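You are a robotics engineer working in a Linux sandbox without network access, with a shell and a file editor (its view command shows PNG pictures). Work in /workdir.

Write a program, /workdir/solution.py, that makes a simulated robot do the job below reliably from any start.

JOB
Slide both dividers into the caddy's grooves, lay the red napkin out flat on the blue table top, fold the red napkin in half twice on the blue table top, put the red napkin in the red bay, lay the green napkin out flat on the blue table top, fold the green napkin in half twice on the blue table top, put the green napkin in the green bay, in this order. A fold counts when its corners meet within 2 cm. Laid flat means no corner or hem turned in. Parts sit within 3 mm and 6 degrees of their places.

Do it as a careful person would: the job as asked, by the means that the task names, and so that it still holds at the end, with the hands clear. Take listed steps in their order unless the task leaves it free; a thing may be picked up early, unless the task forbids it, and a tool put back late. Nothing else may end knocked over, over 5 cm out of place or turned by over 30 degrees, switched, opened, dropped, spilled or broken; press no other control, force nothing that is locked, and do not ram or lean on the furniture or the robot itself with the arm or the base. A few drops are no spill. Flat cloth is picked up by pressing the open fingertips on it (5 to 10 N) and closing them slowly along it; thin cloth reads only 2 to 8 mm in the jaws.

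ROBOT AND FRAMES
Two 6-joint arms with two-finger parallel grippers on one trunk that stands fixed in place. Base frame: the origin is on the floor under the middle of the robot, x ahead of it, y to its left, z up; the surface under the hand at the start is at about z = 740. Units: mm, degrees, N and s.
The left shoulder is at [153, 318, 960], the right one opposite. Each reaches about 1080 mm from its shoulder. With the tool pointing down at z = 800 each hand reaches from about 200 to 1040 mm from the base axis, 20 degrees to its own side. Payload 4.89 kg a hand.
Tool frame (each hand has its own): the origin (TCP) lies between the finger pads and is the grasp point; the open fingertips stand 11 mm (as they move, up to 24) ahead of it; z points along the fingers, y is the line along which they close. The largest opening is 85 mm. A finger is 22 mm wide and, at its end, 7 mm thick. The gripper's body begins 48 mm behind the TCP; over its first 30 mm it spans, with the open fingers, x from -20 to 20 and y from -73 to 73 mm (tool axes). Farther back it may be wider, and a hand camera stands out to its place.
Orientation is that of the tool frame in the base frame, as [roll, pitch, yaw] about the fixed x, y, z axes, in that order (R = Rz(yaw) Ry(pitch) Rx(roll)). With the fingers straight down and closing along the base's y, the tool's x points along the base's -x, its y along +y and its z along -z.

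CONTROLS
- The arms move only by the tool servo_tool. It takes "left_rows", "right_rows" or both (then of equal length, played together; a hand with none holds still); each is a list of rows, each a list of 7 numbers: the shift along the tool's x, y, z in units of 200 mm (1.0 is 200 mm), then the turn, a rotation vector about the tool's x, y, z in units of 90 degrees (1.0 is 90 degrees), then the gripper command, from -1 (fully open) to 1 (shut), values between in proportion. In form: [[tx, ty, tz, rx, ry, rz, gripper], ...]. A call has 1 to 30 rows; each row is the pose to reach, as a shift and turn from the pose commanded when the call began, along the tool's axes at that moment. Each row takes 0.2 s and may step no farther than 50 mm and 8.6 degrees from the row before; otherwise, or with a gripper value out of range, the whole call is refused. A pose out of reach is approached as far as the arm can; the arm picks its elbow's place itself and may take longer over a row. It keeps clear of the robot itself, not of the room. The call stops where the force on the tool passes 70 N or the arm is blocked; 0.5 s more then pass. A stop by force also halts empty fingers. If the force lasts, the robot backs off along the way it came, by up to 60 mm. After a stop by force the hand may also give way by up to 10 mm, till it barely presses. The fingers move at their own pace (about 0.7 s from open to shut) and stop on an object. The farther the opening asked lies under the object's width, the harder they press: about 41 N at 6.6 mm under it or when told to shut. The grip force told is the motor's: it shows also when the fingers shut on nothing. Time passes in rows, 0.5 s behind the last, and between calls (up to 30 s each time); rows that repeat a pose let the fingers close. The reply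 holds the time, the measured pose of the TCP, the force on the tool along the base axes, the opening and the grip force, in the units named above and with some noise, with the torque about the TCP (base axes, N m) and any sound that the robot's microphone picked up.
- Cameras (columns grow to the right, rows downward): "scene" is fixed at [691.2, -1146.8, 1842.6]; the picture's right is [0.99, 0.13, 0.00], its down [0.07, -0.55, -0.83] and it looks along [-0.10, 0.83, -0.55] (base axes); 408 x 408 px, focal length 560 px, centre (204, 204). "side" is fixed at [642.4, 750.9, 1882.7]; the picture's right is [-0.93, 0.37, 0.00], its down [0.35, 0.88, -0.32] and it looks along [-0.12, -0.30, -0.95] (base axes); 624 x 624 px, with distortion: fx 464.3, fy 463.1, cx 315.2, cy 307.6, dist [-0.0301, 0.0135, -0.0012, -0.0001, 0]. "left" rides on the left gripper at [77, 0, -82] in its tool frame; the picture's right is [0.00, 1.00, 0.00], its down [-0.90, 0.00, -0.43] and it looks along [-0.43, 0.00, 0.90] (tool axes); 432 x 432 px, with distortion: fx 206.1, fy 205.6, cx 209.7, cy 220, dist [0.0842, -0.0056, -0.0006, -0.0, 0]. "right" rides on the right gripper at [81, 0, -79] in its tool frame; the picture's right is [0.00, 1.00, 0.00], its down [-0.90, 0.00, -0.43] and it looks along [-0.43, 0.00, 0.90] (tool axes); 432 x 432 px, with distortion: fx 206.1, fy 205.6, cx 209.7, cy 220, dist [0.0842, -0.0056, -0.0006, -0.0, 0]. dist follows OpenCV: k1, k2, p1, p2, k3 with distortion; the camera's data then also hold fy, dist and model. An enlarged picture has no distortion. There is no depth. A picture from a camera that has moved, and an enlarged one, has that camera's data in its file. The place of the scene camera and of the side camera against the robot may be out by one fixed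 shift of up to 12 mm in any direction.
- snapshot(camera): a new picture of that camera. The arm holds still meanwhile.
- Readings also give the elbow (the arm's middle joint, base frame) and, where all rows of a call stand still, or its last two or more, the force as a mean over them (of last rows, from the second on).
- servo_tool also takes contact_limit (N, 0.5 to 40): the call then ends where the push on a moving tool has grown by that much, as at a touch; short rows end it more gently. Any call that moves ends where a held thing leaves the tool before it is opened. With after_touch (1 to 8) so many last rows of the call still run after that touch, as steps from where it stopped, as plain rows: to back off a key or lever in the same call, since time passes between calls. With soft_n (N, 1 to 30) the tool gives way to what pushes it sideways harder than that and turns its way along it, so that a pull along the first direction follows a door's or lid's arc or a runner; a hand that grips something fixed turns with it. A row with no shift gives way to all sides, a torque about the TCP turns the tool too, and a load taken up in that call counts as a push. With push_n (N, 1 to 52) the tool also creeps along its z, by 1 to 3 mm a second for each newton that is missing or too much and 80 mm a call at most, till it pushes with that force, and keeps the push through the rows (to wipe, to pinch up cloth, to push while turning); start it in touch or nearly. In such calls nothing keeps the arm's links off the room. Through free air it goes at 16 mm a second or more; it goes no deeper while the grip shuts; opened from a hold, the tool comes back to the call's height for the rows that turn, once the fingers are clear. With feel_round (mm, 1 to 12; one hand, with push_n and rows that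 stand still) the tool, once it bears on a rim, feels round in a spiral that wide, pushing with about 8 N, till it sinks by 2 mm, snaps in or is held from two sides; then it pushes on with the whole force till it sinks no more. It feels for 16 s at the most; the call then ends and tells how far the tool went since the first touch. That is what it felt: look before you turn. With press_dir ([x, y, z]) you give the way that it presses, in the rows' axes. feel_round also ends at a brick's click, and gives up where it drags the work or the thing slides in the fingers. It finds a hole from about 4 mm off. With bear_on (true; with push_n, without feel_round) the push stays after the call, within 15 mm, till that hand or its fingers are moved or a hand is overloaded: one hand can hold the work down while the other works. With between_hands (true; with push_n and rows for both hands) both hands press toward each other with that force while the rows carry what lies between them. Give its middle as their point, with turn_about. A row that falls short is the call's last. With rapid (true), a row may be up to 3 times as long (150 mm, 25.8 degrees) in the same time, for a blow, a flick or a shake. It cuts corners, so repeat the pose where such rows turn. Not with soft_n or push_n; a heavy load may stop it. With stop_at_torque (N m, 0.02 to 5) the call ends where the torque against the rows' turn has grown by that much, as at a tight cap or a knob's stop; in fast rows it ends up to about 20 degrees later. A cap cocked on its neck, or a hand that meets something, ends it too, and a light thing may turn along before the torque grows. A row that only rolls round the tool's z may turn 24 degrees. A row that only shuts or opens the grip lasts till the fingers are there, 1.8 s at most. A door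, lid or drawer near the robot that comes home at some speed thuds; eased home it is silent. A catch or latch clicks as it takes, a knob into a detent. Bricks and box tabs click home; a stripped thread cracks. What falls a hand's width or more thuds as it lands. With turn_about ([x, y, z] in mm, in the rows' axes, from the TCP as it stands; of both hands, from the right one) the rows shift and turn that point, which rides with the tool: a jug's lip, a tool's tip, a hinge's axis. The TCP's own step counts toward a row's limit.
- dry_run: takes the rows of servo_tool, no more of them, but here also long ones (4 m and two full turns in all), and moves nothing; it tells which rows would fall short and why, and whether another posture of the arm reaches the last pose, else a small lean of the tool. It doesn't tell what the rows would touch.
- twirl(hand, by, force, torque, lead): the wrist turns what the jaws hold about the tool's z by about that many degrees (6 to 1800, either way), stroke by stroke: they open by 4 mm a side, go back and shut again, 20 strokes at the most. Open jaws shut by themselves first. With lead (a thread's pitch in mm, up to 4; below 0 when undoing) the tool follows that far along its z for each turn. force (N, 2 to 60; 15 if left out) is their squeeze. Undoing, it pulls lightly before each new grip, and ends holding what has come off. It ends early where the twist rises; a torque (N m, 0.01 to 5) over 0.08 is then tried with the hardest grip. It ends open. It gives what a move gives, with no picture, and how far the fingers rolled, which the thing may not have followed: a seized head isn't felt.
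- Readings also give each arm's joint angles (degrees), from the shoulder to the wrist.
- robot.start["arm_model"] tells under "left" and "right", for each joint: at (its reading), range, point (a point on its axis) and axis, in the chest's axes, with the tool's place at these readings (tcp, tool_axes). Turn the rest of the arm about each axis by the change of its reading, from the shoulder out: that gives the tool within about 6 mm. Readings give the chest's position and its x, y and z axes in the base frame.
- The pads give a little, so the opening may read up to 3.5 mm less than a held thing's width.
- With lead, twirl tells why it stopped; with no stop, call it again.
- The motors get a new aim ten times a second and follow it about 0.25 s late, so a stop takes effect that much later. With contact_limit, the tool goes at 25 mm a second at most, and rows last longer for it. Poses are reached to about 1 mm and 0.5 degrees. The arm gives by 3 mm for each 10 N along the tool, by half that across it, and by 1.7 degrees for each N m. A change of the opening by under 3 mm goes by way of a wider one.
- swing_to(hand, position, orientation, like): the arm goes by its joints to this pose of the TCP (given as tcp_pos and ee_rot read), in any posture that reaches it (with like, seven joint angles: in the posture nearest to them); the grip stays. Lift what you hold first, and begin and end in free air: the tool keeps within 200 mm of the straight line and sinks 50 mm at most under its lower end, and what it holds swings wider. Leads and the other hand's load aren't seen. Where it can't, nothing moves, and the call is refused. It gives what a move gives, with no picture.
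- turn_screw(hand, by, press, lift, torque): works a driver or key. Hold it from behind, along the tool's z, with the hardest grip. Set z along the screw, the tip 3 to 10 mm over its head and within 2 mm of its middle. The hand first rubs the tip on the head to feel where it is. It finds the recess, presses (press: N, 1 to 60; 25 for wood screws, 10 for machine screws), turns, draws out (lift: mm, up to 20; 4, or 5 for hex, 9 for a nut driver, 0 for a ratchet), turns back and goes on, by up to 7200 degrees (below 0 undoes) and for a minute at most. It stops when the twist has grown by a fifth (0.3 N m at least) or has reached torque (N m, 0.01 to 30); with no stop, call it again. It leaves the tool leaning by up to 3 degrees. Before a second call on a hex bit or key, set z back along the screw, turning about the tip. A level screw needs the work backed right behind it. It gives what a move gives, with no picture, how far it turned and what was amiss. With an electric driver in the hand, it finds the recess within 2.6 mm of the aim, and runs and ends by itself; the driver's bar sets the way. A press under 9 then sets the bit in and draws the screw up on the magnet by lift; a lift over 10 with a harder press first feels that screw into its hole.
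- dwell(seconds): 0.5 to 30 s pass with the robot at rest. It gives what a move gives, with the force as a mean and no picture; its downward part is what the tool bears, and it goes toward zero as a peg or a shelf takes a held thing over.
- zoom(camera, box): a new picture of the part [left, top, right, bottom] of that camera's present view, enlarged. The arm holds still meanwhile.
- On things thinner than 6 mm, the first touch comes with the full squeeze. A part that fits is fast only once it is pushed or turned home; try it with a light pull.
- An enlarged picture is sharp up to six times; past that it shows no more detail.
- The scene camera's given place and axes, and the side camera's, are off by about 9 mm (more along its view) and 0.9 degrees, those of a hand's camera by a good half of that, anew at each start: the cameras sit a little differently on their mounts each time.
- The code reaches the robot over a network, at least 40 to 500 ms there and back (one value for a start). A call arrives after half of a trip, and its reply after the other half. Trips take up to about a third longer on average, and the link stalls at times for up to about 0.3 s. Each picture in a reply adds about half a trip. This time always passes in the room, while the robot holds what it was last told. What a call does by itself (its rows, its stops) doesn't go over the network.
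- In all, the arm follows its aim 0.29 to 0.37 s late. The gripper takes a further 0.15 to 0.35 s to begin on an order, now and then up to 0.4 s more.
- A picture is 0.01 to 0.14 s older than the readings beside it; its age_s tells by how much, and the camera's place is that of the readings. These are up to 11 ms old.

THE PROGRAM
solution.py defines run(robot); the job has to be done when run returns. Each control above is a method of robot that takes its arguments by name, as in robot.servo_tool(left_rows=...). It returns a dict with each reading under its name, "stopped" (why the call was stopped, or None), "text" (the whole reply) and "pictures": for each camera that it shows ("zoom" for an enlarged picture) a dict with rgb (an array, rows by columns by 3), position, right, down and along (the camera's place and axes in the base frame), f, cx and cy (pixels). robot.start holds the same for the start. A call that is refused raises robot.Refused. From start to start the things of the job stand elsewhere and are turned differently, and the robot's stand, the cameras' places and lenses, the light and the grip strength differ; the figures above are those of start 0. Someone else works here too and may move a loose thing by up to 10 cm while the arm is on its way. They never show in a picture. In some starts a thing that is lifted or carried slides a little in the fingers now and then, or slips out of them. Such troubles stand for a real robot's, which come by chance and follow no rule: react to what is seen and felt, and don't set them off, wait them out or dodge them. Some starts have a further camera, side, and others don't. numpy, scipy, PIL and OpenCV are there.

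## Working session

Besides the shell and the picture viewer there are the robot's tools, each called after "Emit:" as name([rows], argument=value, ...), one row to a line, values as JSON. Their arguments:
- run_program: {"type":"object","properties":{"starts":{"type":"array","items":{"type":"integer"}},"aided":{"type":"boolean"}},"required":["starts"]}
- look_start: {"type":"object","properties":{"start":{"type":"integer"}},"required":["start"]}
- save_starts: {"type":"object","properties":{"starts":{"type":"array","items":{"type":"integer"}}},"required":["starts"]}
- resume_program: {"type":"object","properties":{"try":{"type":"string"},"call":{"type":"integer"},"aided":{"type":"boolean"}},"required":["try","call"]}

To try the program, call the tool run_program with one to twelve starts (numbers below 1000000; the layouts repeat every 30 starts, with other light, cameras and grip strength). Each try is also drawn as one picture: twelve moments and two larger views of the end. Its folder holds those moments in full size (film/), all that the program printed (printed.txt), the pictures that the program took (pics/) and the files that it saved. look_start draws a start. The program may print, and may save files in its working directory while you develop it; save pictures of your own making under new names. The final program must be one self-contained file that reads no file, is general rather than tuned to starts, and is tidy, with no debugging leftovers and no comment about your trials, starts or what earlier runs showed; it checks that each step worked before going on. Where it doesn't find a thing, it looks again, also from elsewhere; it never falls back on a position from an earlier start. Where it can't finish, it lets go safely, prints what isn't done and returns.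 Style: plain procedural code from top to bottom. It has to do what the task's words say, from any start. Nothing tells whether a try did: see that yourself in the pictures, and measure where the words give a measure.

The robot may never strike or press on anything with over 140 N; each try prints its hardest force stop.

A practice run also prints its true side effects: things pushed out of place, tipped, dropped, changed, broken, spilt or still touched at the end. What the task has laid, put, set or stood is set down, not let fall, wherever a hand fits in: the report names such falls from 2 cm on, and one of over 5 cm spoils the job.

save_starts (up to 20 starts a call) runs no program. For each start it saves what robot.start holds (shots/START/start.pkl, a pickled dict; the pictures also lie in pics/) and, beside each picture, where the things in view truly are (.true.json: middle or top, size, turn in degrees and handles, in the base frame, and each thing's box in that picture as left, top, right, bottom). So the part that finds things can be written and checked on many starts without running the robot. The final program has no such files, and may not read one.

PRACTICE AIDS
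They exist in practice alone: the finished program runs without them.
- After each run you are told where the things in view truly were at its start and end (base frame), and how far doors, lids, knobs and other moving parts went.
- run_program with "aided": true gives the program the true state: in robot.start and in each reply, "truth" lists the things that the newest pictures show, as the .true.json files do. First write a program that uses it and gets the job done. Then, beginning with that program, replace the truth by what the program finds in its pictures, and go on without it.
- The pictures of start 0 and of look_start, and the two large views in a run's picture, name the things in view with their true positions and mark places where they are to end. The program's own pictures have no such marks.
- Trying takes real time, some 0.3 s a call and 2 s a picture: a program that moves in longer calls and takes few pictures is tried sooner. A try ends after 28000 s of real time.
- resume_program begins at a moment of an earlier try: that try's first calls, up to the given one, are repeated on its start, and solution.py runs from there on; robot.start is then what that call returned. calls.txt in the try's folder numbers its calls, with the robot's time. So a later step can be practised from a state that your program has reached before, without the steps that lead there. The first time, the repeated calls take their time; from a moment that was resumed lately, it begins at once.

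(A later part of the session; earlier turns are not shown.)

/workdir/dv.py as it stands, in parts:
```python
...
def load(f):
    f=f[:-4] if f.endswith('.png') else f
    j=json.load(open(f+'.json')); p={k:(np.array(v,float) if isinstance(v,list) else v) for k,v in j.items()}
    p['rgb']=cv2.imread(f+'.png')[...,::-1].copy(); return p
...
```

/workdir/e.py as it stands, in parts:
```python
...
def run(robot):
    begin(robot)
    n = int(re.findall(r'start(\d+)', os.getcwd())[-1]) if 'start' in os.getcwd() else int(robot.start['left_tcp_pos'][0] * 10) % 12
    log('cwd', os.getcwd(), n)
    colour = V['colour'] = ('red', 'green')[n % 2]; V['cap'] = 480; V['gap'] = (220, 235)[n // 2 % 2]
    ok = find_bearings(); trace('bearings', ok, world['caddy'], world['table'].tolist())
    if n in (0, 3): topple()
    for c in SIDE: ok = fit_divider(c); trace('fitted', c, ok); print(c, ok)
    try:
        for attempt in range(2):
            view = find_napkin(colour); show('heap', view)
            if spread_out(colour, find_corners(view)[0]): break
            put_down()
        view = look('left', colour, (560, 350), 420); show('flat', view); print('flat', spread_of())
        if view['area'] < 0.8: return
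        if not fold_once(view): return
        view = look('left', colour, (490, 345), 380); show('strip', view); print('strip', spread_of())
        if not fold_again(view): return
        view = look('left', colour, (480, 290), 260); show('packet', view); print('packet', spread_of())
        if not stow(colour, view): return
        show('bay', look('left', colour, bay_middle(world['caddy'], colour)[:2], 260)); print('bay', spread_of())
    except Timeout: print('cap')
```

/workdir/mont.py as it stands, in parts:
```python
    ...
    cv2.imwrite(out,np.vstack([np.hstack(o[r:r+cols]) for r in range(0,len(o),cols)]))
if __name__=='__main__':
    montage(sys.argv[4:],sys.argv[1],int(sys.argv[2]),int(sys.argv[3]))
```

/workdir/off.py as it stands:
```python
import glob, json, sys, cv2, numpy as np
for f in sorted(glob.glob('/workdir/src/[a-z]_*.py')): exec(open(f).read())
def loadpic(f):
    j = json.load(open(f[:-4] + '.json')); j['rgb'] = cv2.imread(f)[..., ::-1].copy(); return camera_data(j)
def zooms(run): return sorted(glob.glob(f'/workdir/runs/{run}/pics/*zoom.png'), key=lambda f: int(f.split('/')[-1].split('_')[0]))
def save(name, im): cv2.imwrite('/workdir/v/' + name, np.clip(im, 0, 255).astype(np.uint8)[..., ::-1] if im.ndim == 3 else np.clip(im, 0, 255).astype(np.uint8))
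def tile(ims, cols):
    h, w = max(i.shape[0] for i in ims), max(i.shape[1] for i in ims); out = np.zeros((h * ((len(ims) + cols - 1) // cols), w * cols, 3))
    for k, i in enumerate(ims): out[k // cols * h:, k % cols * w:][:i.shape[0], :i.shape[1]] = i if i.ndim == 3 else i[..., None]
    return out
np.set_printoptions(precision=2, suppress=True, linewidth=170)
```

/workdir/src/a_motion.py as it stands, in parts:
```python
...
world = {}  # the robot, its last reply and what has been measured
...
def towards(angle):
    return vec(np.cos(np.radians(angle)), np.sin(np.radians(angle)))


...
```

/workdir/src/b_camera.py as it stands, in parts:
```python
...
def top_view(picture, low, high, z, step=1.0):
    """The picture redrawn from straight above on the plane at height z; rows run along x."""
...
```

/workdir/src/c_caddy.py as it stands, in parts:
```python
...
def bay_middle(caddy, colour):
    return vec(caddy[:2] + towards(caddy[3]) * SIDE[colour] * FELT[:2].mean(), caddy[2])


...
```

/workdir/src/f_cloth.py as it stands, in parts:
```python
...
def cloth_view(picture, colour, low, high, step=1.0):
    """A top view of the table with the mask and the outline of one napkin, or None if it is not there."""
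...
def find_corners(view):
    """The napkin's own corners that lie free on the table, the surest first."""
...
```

```bash
cd /workdir; ls runs/034_start0; for s in 0 1 5; do echo "=== $s"; sed -n '1,/VIEW/p' runs/034_start$s/log.txt | cut -c1-175; done
```

```text
01_heap.pkl
02_kite.pkl
03_triangle.pkl
04_flat.pkl
05_strip.pkl
06_packet.pkl
calls.txt
film
film.png
log.txt
pics
printed.txt
solution.py
=== 0
cwd /workdir/runs/034_start0 0
45 [34] bearings True [589.4  45.8 746.   -0.2] [[328.0, -82.0], [895.0, 848.0]]
   STOP 61.1 out of reach | left hand out of reach, approached as far as the arm can: row 10 (row 10: the arm would meet the robot's body; short by 13.0 mm and 4.0 degrees)
   STOP 63.2 out of reach | left hand out of reach, approached as far as the arm can: row 4 (row 4: the arm would meet the robot's body; short by 31.0 mm and 0.0 degrees)
69 [56] caddy [590.   45.2 746.    0. ]
74 [61] divider [490.9 344.7 -83.7] True
      truth [([490.0, 344.0, 745.0], -84.0, 90), ([692.0, 323.0, 766.0], -92.0, 0)]
129 [105] caddy [589.5  46.1 746.    0.1]
133 [109] divider [390.9 319.5 -89.8] False
      truth [([390.0, 319.0, 766.0], -90.0, 180), ([692.0, 323.0, 766.0], -92.0, 0)]
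144 [119] held check [589.6  45.1 746.    0.1]
148 [122] probe True 0.01 [1.1, 0.3, -0.5] 36.6
      truth [([567.0, 46.0, 809.0], -90.0, 178), ([692.0, 323.0, 766.0], -92.0, 0)]
154 [129] down -0.6 [-1.0, 0.4, 0.3] [0.05, -0.05, -0.01]
161 [136] sits red 0 True -0.3
162 [137] fitted red True
168 [142] caddy [589.7  45.5 746.    0. ]
173 [148] divider [693.3 324.4 -92.4] False
      truth [([567.0, 44.0, 772.0], -90.0, 180), ([692.0, 323.0, 766.0], -92.0, 0)]
184 [158] held check [590.2  45.2 746.    0.1]
190 [164] probe True 0.07 [-0.2, -0.5, -0.8] 36.6
      truth [([567.0, 44.0, 772.0], -90.0, 180), ([612.0, 44.0, 809.0], -90.0, 2)]
196 [172] down 17.6 [0.1, 0.0, 1.2] [0.09, -0.08, -0.07]
202 [178] sits green 0 True 21.7
205 [182] sits green 70 True 35.7
211 [187] sits green -70 True 7.2
214 [190] sits green 0 True 21.4
221 [196] caddy [589.8  45.4 746.    0. ]
228 [202] caddy [590.1  45.5 746.    0.1]
236 [210] caddy [590.3  45.5 746.    0.1]
244 [217] caddy [591.2  45.2 746.   -0. ]
252 [224] caddy [590.   45.3 746.    0.1]
259 [230] caddy [590.7  45.4 746.   -0.1]
267 [237] caddy [589.5  45.8 746.   -0. ]
267 [237] fitted green False
274 [243] VIEW 01_heap 0.33 [([434.0, 594.0], 32, 0.92, 2), ([567.0, 773.0], -114, 0.67, 1)]
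=== 1
cwd /workdir/runs/034_start1 1
51 [38] bearings True [589.6  45.4 746.   -0.1] [[325.0, -76.0], [892.0, 848.0]]
62 [46] caddy [588.9  45.5 746.   -0. ]
69 [53] divider [ 560.3  298.7 -109.7] False
      truth [([560.0, 298.0, 766.0], -110.0, 0), ([648.0, 346.0, 766.0], -101.0, 0)]
81 [62] held check [588.6  45.3 746.    0. ]
90 [69] probe True 0.02 [-0.2, 0.1, 0.4] 41.8
      truth [([566.0, 46.0, 808.0], -90.0, 0), ([648.0, 346.0, 766.0], -101.0, 0)]
97 [76] down 5.3 [0.5, -0.3, 0.4] [-0.14, -0.02, -0.04]
105 [83] sits red 0 True 0.1
107 [84] fitted red True
113 [90] caddy [588.7  45.5 746.    0. ]
120 [96] divider [ 648.2  347.1 -101.4] False
      truth [([567.0, 44.0, 772.0], -90.0, 0), ([648.0, 346.0, 766.0], -101.0, 0)]
   STOP 137.3 stopped in row 10 (left hand): the held thing left the tool; the commanded pose is now the measured one | 
146 [114] sits green 0 False -6.0
154 [121] caddy [588.9  45.4 746.   -0. ]
161 [128] divider [ 642.8  239.2 -103.9] False
      truth [([567.0, 44.0, 772.0], -90.0, 0), ([641.0, 236.0, 790.0], -105.0, 15)]
   STOP 176.2 stopped in row 7 (left hand): the held thing left the tool; the commanded pose is now the measured one | 
184 [147] sits green 0 False -6.0
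192 [154] caddy [588.9  45.3 746.    0. ]
201 [163] caddy [588.6  45.1 746.   -0. ]
210 [171] caddy [588.6  45.4 746.    0. ]
220 [179] caddy [588.7  45.4 746.   -0. ]
229 [186] caddy [589.   45.2 746.   -0. ]
238 [193] caddy [588.7  45.1 746.    0. ]
238 [193] fitted green False
247 [199] VIEW 01_heap 0.26 [([690.0, 562.0], 53, 0.88, 2)]
=== 5
cwd /workdir/runs/034_start5 5
45 [35] bearings True [588.2  45.  746.    0. ] [[322.0, -91.0], [904.0, 866.0]]
55 [43] caddy [588.8  45.5 746.    0.1]
60 [49] divider [ 575.2  300.1 -100.5] False
      truth [([575.0, 300.0, 766.0], -101.0, 0), ([643.0, 330.0, 766.0], -97.0, 0)]
71 [58] held check [588.6  45.6 746.    0.1]
   STOP 72.1 stopped in row 1 (left hand): the held thing left the tool; the commanded pose is now the measured one | 
75 [61] probe True 0.03 [0.4, -0.8, 0.4] 40.9
      truth [([567.0, 99.0, 799.0], -94.0, 16), ([643.0, 330.0, 766.0], -97.0, 0)]
81 [65] sits red 0 True 14.9
86 [69] sits red 70 False -6.0
90 [72] sits red -70 True 36.0
94 [76] sits red 0 True 15.1
101 [81] caddy [588.9  45.4 746.    0.2]
107 [87] divider [643.6 330.6 -97.3] False
      truth [([567.0, 99.0, 799.0], -94.0, 16), ([643.0, 330.0, 766.0], -97.0, 0)]
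118 [96] held check [588.7  45.8 746.    0.2]
122 [100] probe False 0.06 [0.1, -0.3, -0.2] 32.0
      truth [([531.0, 87.0, 775.0], -88.0, 90), ([567.0, 45.0, 797.0], -90.0, 0)]
124 [102] down 7.1 [0.2, -1.1, 1.0] [-0.12, 0.0, -0.02]
131 [108] sits red 0 True -0.2
133 [109] fitted red True
138 [114] caddy [588.8  45.  746.    0.1]
146 [121] caddy [588.8  45.4 746.    0.2]
154 [128] caddy [588.8  45.1 746.    0.1]
162 [135] caddy [588.8  45.1 746.    0.2]
170 [142] caddy [589.   45.2 746.    0.1]
178 [150] caddy [588.6  45.3 746.    0.1]
186 [157] caddy [588.9  45.1 746.    0.2]
194 [164] caddy [588.6  45.3 746.    0.2]
194 [164] fitted green False
201 [171] VIEW 01_heap 0.26 [([690.0, 562.0], 52, 0.89, 2)]
```

```bash
cd /workdir; ls runs/034_start5/pics | tr '\n' ' '; echo; python3 - <<'EOF'
exec(open('/workdir/off.py').read())
ims=[]
for s,ks in ((0,(20,21)),(1,(17,18,19,20)),(5,(11,15,16,19,20,21))):
    z=zooms(f'034_start{s}'); print(len(z))
    ims+=[cv2.imread(z[k])[...,::-1] for k in ks]
save('a.png',tile(ims,4))
EOF
```

```text
000_left.json 000_left.png 000_right.json 000_right.png 000_scene.json 000_scene.png 000_side.json 000_side.png 004_zoom.json 004_zoom.png 006_zoom.json 006_zoom.png 009_zoom.json 009_zoom.png 011_zoom.json 011_zoom.png 014_zoom.json 014_zoom.png 016_zoom.json 016_zoom.png 020_zoom.json 020_zoom.png 023_zoom.json 023_zoom.png 025_zoom.json 025_zoom.png 028_zoom.json 028_zoom.png 030_zoom.json 030_zoom.png 034_zoom.json 034_zoom.png 037_zoom.json 037_zoom.png 039_zoom.json 039_zoom.png 042_zoom.json 042_zoom.png 051_zoom.json 051_zoom.png 073_zoom.json 073_zoom.png 076_zoom.json 076_zoom.png 078_zoom.json 078_zoom.png 081_zoom.json 081_zoom.png 089_zoom.json 089_zoom.png 102_zoom.json 102_zoom.png 105_zoom.json 105_zoom.png 107_zoom.json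 107_zoom.png 110_zoom.json 110_zoom.png 112_zoom.json 112_zoom.png 115_zoom.json 115_zoom.png 117_zoom.json 117_zoom.png 119_zoom.json 119_zoom.png 122_zoom.json 122_zoom.png 124_zoom.json 124_zoom.png 127_zoom.json 127_zoom.png 129_zoom.json 129_zoom.png 131_zoom.json 131_zoom.png 134_zoom.json 134_zoom.png 136_zoom.json 136_zoom.png 138_zoom.json 138_zoom.png 141_zoom.json 141_zoom.png 143_zoom.json 143_zoom.png 157_zoom.json 157_zoom.png 169_zoom.json 169_zoom.png 177_zoom.json 177_zoom.png 179_zoom.json 179_zoom.png 
48
43
43
```

View /workdir/v/a.png

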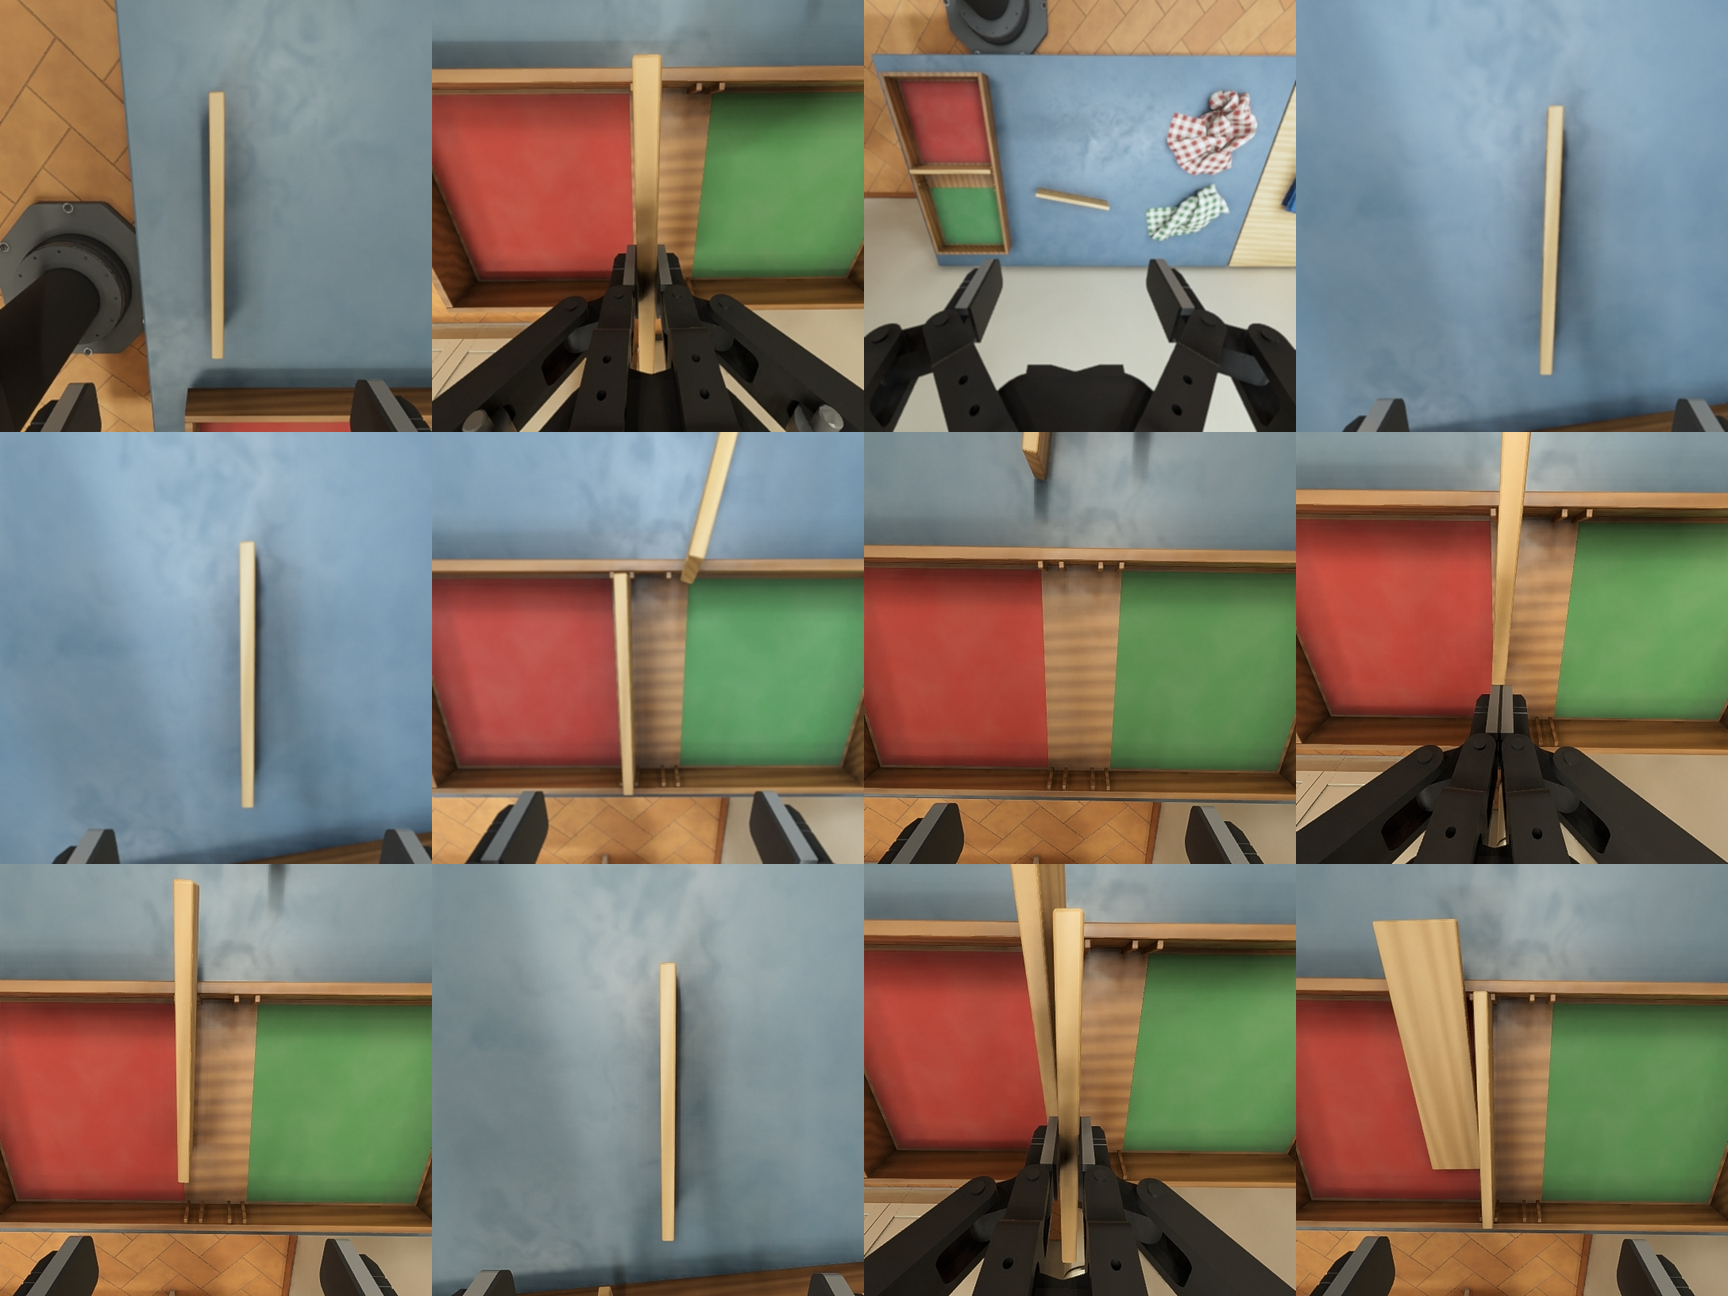

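```bash
cd /workdir; for s in 0 1 2 3 4 5 6 7 8 9 10 11; do sed -n '1,/VIEW/p' runs/034_start$s/log.txt | grep -E "\] (caddy|held check|probe|down)|STOP" | awk -v s=$s '/caddy/{c=$4" "$5" "$6" "$7" "$8} /held/{h=$5} /probe/{printf "%s caddy %s held %s probe %s tw %s z %s", s, c, h, $4, $5, $NF} / down /{print " down", $4} /STOP/{print s, $2, $3,$4,$5,$9,$10,$11}' | cut -c1-130; done; python3 - <<'EOF'
import json,glob
for s in (0,5,7,10):
    print([ (t['centre'],t['yaw']) for t in json.load(open(glob.glob(f'/workdir/shots/{s}/pics/*scene.true.json')[0]))['things'] if 'caddy' in t['name']])
EOF
```

```text
0 61.1 out of reach out of reach,
0 63.2 out of reach out of reach,
0 caddy [589.5 46.1 746. 0.1]  held [589.6 probe True tw 0.01 z 36.6 down -0.6
0 caddy [589.7 45.5 746. 0. ] held [590.2 probe True tw 0.07 z 36.6 down 17.6
1 caddy [588.9 45.5 746. -0. ] held [588.6 probe True tw 0.02 z 41.8 down 5.3
1 137.3 stopped in row the held thing
1 176.2 stopped in row the held thing
2 caddy [589.3 45.2 746. 0. ] held [589.2 probe False tw 0.08 z 32.0 down 0.0
2 109.8 stopped in row the held thing
2 caddy [589.1 45.3 746. 0. ] held [589.5 probe False tw 0.05 z 32.0 down -0.8
3 63.4 out of reach out of reach,
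3 caddy [589.2 45.4 746. -0. ] held [588.8 probe False tw 0.04 z 32.0 down -0.5
3 caddy [588.9 45.4 746. -0. ] held [588.9 probe False tw 0.06 z 32.0 down 0.3
4 caddy [588.9 45. 746. 0. ] held [588.8 probe False tw 0.06 z 32.0 down 0.1
4 caddy [588.8 45.1 746. 0. ] held [589. probe False tw 0.01 z 32.0 down 0.0
5 72.1 stopped in row the held thing
5 caddy [588.8 45.5 746. 0.1]  held row probe True tw 0.03 z 40.95 caddy [588.9 45.4 746. 0.2]  held [588.7 probe False tw 0.06 z 
6 caddy [588.6 44.5 746. 0. ] held [588.6 probe True tw 0.01 z 37.6 down 0.2
6 caddy [588.5 43.9 746. 0.1]  held [588.8 probe False tw 0.02 z 32.0 down 0.3
7 caddy [589.2 44.5 746. -0. ] held [589.2 probe False tw 0.1 z 32.0 down -0.1
7 caddy [589.1 44.7 746. -0. ] held [589.6 probe True tw 0.03 z 36.4 down 0.4
8 caddy [589.3 45.5 746. -0.1]  held [588.9 probe False tw 0.01 z 32.0 down 0.7
8 caddy [589. 45.5 746. -0.1]  held [590.1 probe True tw 0.02 z 38.6 down -0.1
9 caddy [589.4 45.2 746. 0.1]  held [589.6 probe False tw 0.07 z 32.0 down 0.1
9 caddy [589.1 45.1 746. 0.1]  held [593.9 probe False tw 0.03 z 32.0 down -0.4
10 caddy [588.4 44.5 746. 0. ] held [588.3 probe False tw 0.06 z 32.0 down 5.7
10 caddy [586.8 44.8 746. -0. ] held [589.7 probe False tw 0.08 z 32.0 down -0.1
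11 72.9 stopped in row the held thing
11 caddy [588.7 45.1 746. -0. ] held [588.8 probe False tw 0.04 z 32.0 down 0.1
11 caddy [588.6 45.2 746. -0. ] held [588.6 probe False tw 0.07 z 32.0 down 0.4
[([589.0, 45.0, 762.0], -90.0)]
[([589.0, 45.0, 762.0], -90.0)]
[([589.0, 45.0, 762.0], -90.0)]
[([589.0, 45.0, 762.0], -90.0)]
```

```bash
cd /workdir; cat > views.py <<'EOF'
"""views.py run tag [cols] [half]: top views of the saved VIEW moments with truth corners (cyan) and found ones (yellow)."""
exec(open('/workdir/off.py').read()); import pickle, re
def load(f):
    d = pickle.load(open(f, 'rb')); world.update(d['world']); return d
def files(run, tag): return sorted(glob.glob(f'/workdir/runs/{run}_start*/*_{tag}.pkl'), key=lambda f: (int(re.findall(r'start(\d+)', f)[0]), f))
def draw(f, half=210, px=400):
    d = load(f); c = np.array(d['truth'][0], float) if d['truth'] else np.zeros((0, 3))
    mid = (d['box'][0] + d['box'][1]) / 2 if d['box'] else c[:, :2].mean(0); step = 2 * half / px
    v = cloth_view(d['picture'], d['colour'], mid - half, mid + half)
    if v and 'bay' not in f: mid = (v['outline'].min(0) + v['outline'].max(0)) / 2
    if 'bay' in f: mid = bay_middle(world['caddy'], d['colour'])[:2]
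    im = np.ascontiguousarray(np.clip(top_view(d['picture'], mid - half, mid + half, 747 if 'bay' in f else 741, step)['rgb'], 0, 255).astype(np.uint8)[:px, :px])
    P = lambda p: tuple(int(k) for k in ((p[:2] - mid + half) / step)[::-1])
    for i, p in enumerate(c): cv2.circle(im, P(p), 3, (0, 255, 255), 1); cv2.putText(im, str(i), P(p + (-4, 4, 0)), 0, 0.45, (0, 0, 200), 1)
    for k in (find_corners(v) if v and 'bay' not in f else []): cv2.line(im, P(k['tip']), P(k['tip'] - 12 * towards(k['inward'])), (255, 255, 0), 1); cv2.putText(im, '%d' % (k['score'] * 100), P(k['tip'] - 22 * towards(k['inward']) + (4, -8)), 0, 0.4, (255, 255, 0), 1)
    cv2.putText(im, re.findall(r'start(\d+)', f)[0] + ' ' + f.split('/')[-1][:-4] + (' %.2f' % v['area'] if v else ''), (3, 13), 0, 0.45, (255, 255, 255), 1)
    return im
if __name__ == '__main__':
    a = sys.argv; save('a.png', tile([draw(f, int(a[4]) if len(a) > 4 else 210, int(a[5]) if len(a) > 5 else 400) for t in a[2].split(',') for f in files(a[1], t)], int(a[3]) if len(a) > 3 else 4))
EOF
python3 views.py 034 kite 5 210 340; for s in 1 5 6 7 11; do echo "=== $s"; sed -n '/VIEW/,$p' runs/034_start$s/log.txt | sed -e ':a;N;$!ba;s/\n       / /g' | grep -v carried | cut -c1-210; done
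```

```text
=== 1
247 [199] VIEW 01_heap 0.26 [([690.0, 562.0], 53, 0.88, 2)] ([[692, 796, 759], [682, 703, 741], [690, 562, 741], [730, 737, 741]], 0.25, 789.0)
255 [212] down {'left': (5.4, 3.1)}
264 [232] shut {'left': (6.4, 5.6, 5.1)} ([[691, 794, 761], [682, 703, 741], [702, 558, 741], [733, 738, 741]], 0.25, 787.0)
266 [240] again {'left': (2.3, 40.7)}
288 [301] VIEW 02_kite 0.08 [([524.0, 321.0], 46, 0.8, 0), ([525.0, 426.0], -40, 0.7, 1)] ([[524, 320, 741], [567, 315, 753], [603, 504, 742], [586, 416, 744]], 0.29, 782.0)
288 [301] put down left
307 [321] VIEW 03_heap 0.33 [([604.0, 506.0], -16, 0.88, 2), ([521.0, 420.0], -33, 0.85, 1), ([524.0, 321.0], 46, 0.76, 0)] ([[523, 320, 741], [570, 309, 754], [604, 505, 741], [585, 416, 743]], 0.3, 779.0)
313 [332] down {'left': (7.4, 2.3)}
322 [359] shut {'left': (6.2, 6.7, 5.6)} ([[524, 321, 741], [574, 314, 751], [604, 498, 741], [583, 435, 747]], 0.29, 776.0)
325 [367] again {'left': (1.9, 40.5)}
344 [423] VIEW 04_kite 0.04 [([470.0, 439.0], -19, 0.88, 0), ([509.0, 457.0], -100, 0.73, 1)] ([[469, 439, 741], [596, 439, 743], [636, 444, 780], [692, 540, 740]], 0.25, 794.0)
344 [423] put down left
359 [435] VIEW 05_flat 0.25 [([469.0, 439.0], -19, 0.86, 0)] ([[469, 439, 741], [597, 439, 741], [635, 446, 776], [693, 543, 740]], 0.24, 794.0)
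=== 5
201 [171] VIEW 01_heap 0.26 [([690.0, 562.0], 52, 0.89, 2)] ([[692, 796, 759], [682, 703, 741], [690, 562, 741], [730, 737, 741]], 0.25, 789.0)
209 [181] down {'left': (6.6, 2.7)}
218 [211] shut {'left': (8.7, 5.4, 6.0)} ([[692, 795, 760], [682, 703, 741], [696, 562, 741], [734, 738, 741]], 0.25, 786.0)
220 [218] again {'left': (1.9, 33.0)}
240 [279] VIEW 02_kite 0.2 [([445.0, 334.0], 22, 0.87, 0), ([616.0, 266.0], 110, 0.79, 1), ([644.0, 338.0], -169, 0.69, 1)] ([[445, 335, 741], [557, 327, 743], [676, 552, 747], [591, 402, 742]], 0.39, 766.0)
247 [296] down {'right': (5.9, 2.9)}
252 [310] shut {'right': (6.4, 1.5, 32.6)} ([[469, 344, 740], [557, 327, 743], [677, 552, 749], [590, 401, 742]], 0.38, 764.0)
265 [350] VIEW 03_triangle 0.54 [] ([[388, 186, 741], [584, 349, 741], [422, 548, 741], [505, 394, 740]], 0.53, 766.0)
268 [356] put down right
280 [369] VIEW 04_heap 0.56 [] ([[385, 173, 741], [584, 349, 741], [421, 549, 741], [505, 394, 740]], 0.55, 766.0)
=== 6
138 [120] VIEW 01_heap 0.33 [([433.0, 593.0], 32, 0.92, 2), ([567.0, 772.0], -115, 0.66, 1)] ([[462, 781, 741], [390, 681, 764], [434, 593, 741], [567, 773, 741]], 0.31, 801.0)
144 [126] down {'left': (5.0, 3.3)}
147 [132] shut {'left': (1.9, 1.8, 43.8)} ([[462, 782, 741], [391, 682, 765], [455, 585, 752], [575, 766, 741]], 0.3, 802.0)
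166 [181] VIEW 02_kite 0.26 [([456.0, 251.0], 41, 0.89, 0), ([595.0, 248.0], 106, 0.73, 1)] ([[457, 253, 742], [552, 339, 741], [639, 507, 748], [593, 402, 741]], 0.43, 774.0)
175 [203] down {'right': (4.5, 3.5)}
180 [214] shut {'right': (5.8, 1.7, 43.8)} ([[475, 270, 740], [552, 337, 741], [638, 506, 747], [594, 402, 741]], 0.42, 766.0)
192 [247] VIEW 03_triangle 0.62 [([429.0, 560.0], -83, 0.9, 2), ([380.0, 509.0], -18, 0.65, 2)] ([[396, 188, 741], [605, 333, 741], [430, 560, 741], [509, 372, 741]], 0.59, 760.0)
194 [250] put down right
207 [266] VIEW 04_heap 0.63 [([430.0, 561.0], -83, 0.87, 2)] ([[398, 164, 745], [605, 333, 741], [430, 560, 741], [509, 372, 741]], 0.61, 760.0)
212 [274] down {'left': (17.5, -1.5)}
230 [311] shut {'left': (0.4, 1.7, 43.6)} ([[393, 174, 741], [602, 341, 741], [412, 554, 741], [508, 379, 741]], 0.58, 756.0)
244 [350] VIEW 05_kite 0.24 [([418.0, 321.0], 37, 0.8, 0)] ([[418, 326, 741], [570, 351, 750], [636, 484, 741], [586, 394, 756]], 0.4, 772.0)
250 [362] down {'right': (3.0, 4.1)}
254 [373] shut {'right': (6.7, 1.4, 43.7)} ([[435, 339, 740], [567, 350, 750], [636, 484, 741], [585, 394, 757]], 0.37, 771.0)
266 [411] VIEW 06_triangle 0.58 [] ([[400, 199, 740], [597, 346, 741], [427, 473, 746], [508, 374, 741]], 0.55, 765.0)
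268 [416] put down right
279 [428] VIEW 07_flat 0.59 [] ([[385, 190, 741], [597, 346, 741], [427, 473, 746], [507, 374, 741]], 0.56, 766.0)
=== 7
147 [126] VIEW 01_heap 0.26 [([690.0, 562.0], 52, 0.9, 2)] ([[692, 796, 759], [681, 703, 741], [689, 562, 741], [729, 737, 741]], 0.25, 789.0)
157 [140] down {'left': (6.2, 2.8)}
161 [150] shut {'left': (7.1, 0.2, 25.1)} ([[692, 795, 760], [682, 703, 741], [686, 555, 741], [733, 737, 741]], 0.26, 786.0)
168 [160] down {'left': (7.0, 2.5)}
177 [185] shut {'left': (8.6, 1.3, 31.7)} ([[691, 795, 761], [682, 703, 741], [737, 554, 741], [734, 739, 741]], 0.25, 784.0)
   STOP 181.5 stopped in row 20 (left hand): the held thing left the tool; the commanded pose is now the measured one | 
195 [213] VIEW 02_heap 0.31 [([698.0, 304.0], 98, 0.77, 2)] ([[698, 434, 741], [630, 447, 741], [696, 307, 747], [698, 466, 745]], 0.28, 782.0)
202 [222] down {'left': (4.8, 3.4)}
206 [231] shut {'left': (7.5, 1.9, 32.7)} ([[698, 434, 741], [630, 447, 741], [713, 315, 745], [699, 465, 745]], 0.28, 782.0)
   STOP 209.3 out of reach | left hand out of reach, approached as far as the arm can: row 13 (row 13: joint 6 at its end (1 is at the shoulder); short by 13.0 mm and 1.0 degrees)
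209 [242] put down left
227 [277] VIEW 03_flat 0.17 [([514.0, 323.0], 168, 0.66, 1), ([487.0, 428.0], -143, 0.61, 2)] ([[436, 422, 741], [487, 426, 751], [478, 320, 743], [443, 298, 749]], 0.15, 794.0)
=== 11
178 [145] VIEW 01_heap 0.26 [([689.0, 562.0], 51, 0.86, 2)] ([[692, 796, 759], [682, 703, 741], [690, 562, 741], [730, 737, 741]], 0.25, 789.0)
187 [158] down {'left': (6.0, 2.9)}
195 [185] shut {'left': (6.6, 3.8, 4.4)} ([[692, 795, 760], [682, 703, 741], [706, 557, 744], [735, 738, 741]], 0.25, 785.0)
197 [194] again {'left': (2.0, 39.9)}
218 [257] VIEW 02_kite 0.19 [([617.0, 271.0], 111, 0.9, 1), ([477.0, 310.0], 29, 0.85, 0), ([520.0, 444.0], -55, 0.82, 1)] ([[476, 311, 741], [549, 353, 748], [657, 540, 745], [596, 384, 747]], 0.37, 774.0)
223 [273] down {'right': (3.6, 3.9)}
228 [286] shut {'right': (6.7, 1.7, 39.6)} ([[498, 325, 740], [549, 352, 743], [657, 540, 746], [596, 383, 746]], 0.35, 767.0)
241 [324] VIEW 03_triangle 0.55 [] ([[393, 185, 741], [598, 346, 741], [427, 490, 741], [508, 393, 741]], 0.53, 767.0)
243 [328] put down right
258 [344] VIEW 04_heap 0.57 [([388.0, 168.0], 90, 0.69, 0)] ([[385, 170, 741], [598, 346, 741], [427, 490, 741], [508, 393, 741]], 0.56, 767.0)
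267 [352] down {'left': (2.3, 4.4)}
   STOP 273.1 stopped in row 8 (left hand): the force on the tool passed its limit at 70 N (the readings are from after the stop); the commanded pose is now the measured one | stops so far: 1, the hardest at 70
273 [368] shut {'left': (1.9, 1.6, 39.6)} ([[362, 197, 741], [595, 327, 741], [428, 488, 741], [506, 376, 741]], 0.54, 770.0)
275 [373] again {'left': (1.6, 39.6)}
   STOP 277.5 out of reach | left hand out of reach, approached as far as the arm can: row 7 (row 7: joint 6 at its end (1 is at the shoulder); short by 11.0 mm and 0.0 degrees) | stops so far: 1, the hardest a
278 [379] put down left
   STOP 279.0 out of reach | left hand out of reach, approached as far as the arm can: row 3 (row 3: joint 6 at its end (1 is at the shoulder); short by 26.0 mm and 1.0 degrees) | stops so far: 1, the hardest a
295 [403] VIEW 05_flat 0.27 [([451.0, 466.0], -110, 0.84, 2), ([519.0, 292.0], 153, 0.69, 0)] ([[420, 301, 752], [480, 279, 741], [451, 467, 741], [427, 260, 741]], 0.27, 787.0)
```

View /workdir/v/a.png

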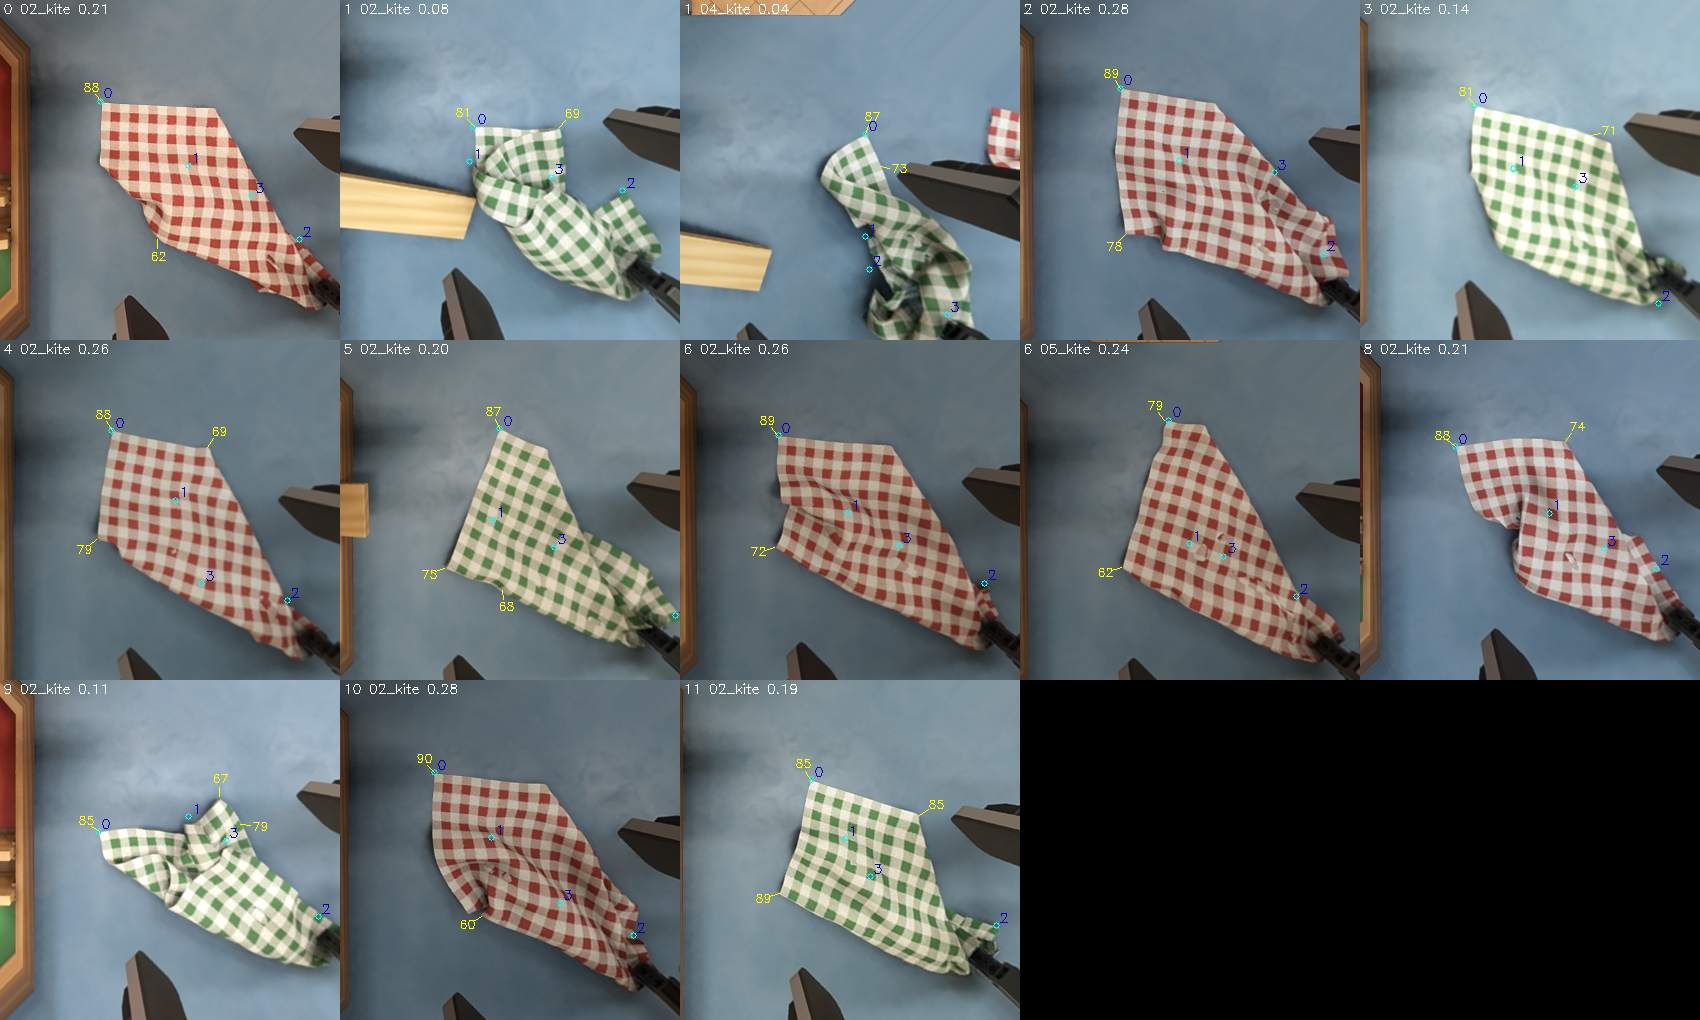

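```bash
cd /workdir; python3 views.py 034 triangle 4 230 400; mv v/a.png v/b.png;  python3 views.py 034 flat 4 190 400; mv v/a.png v/c.png; python3 views.py 034 kite 5 210 340
```

```text
(no output)
```

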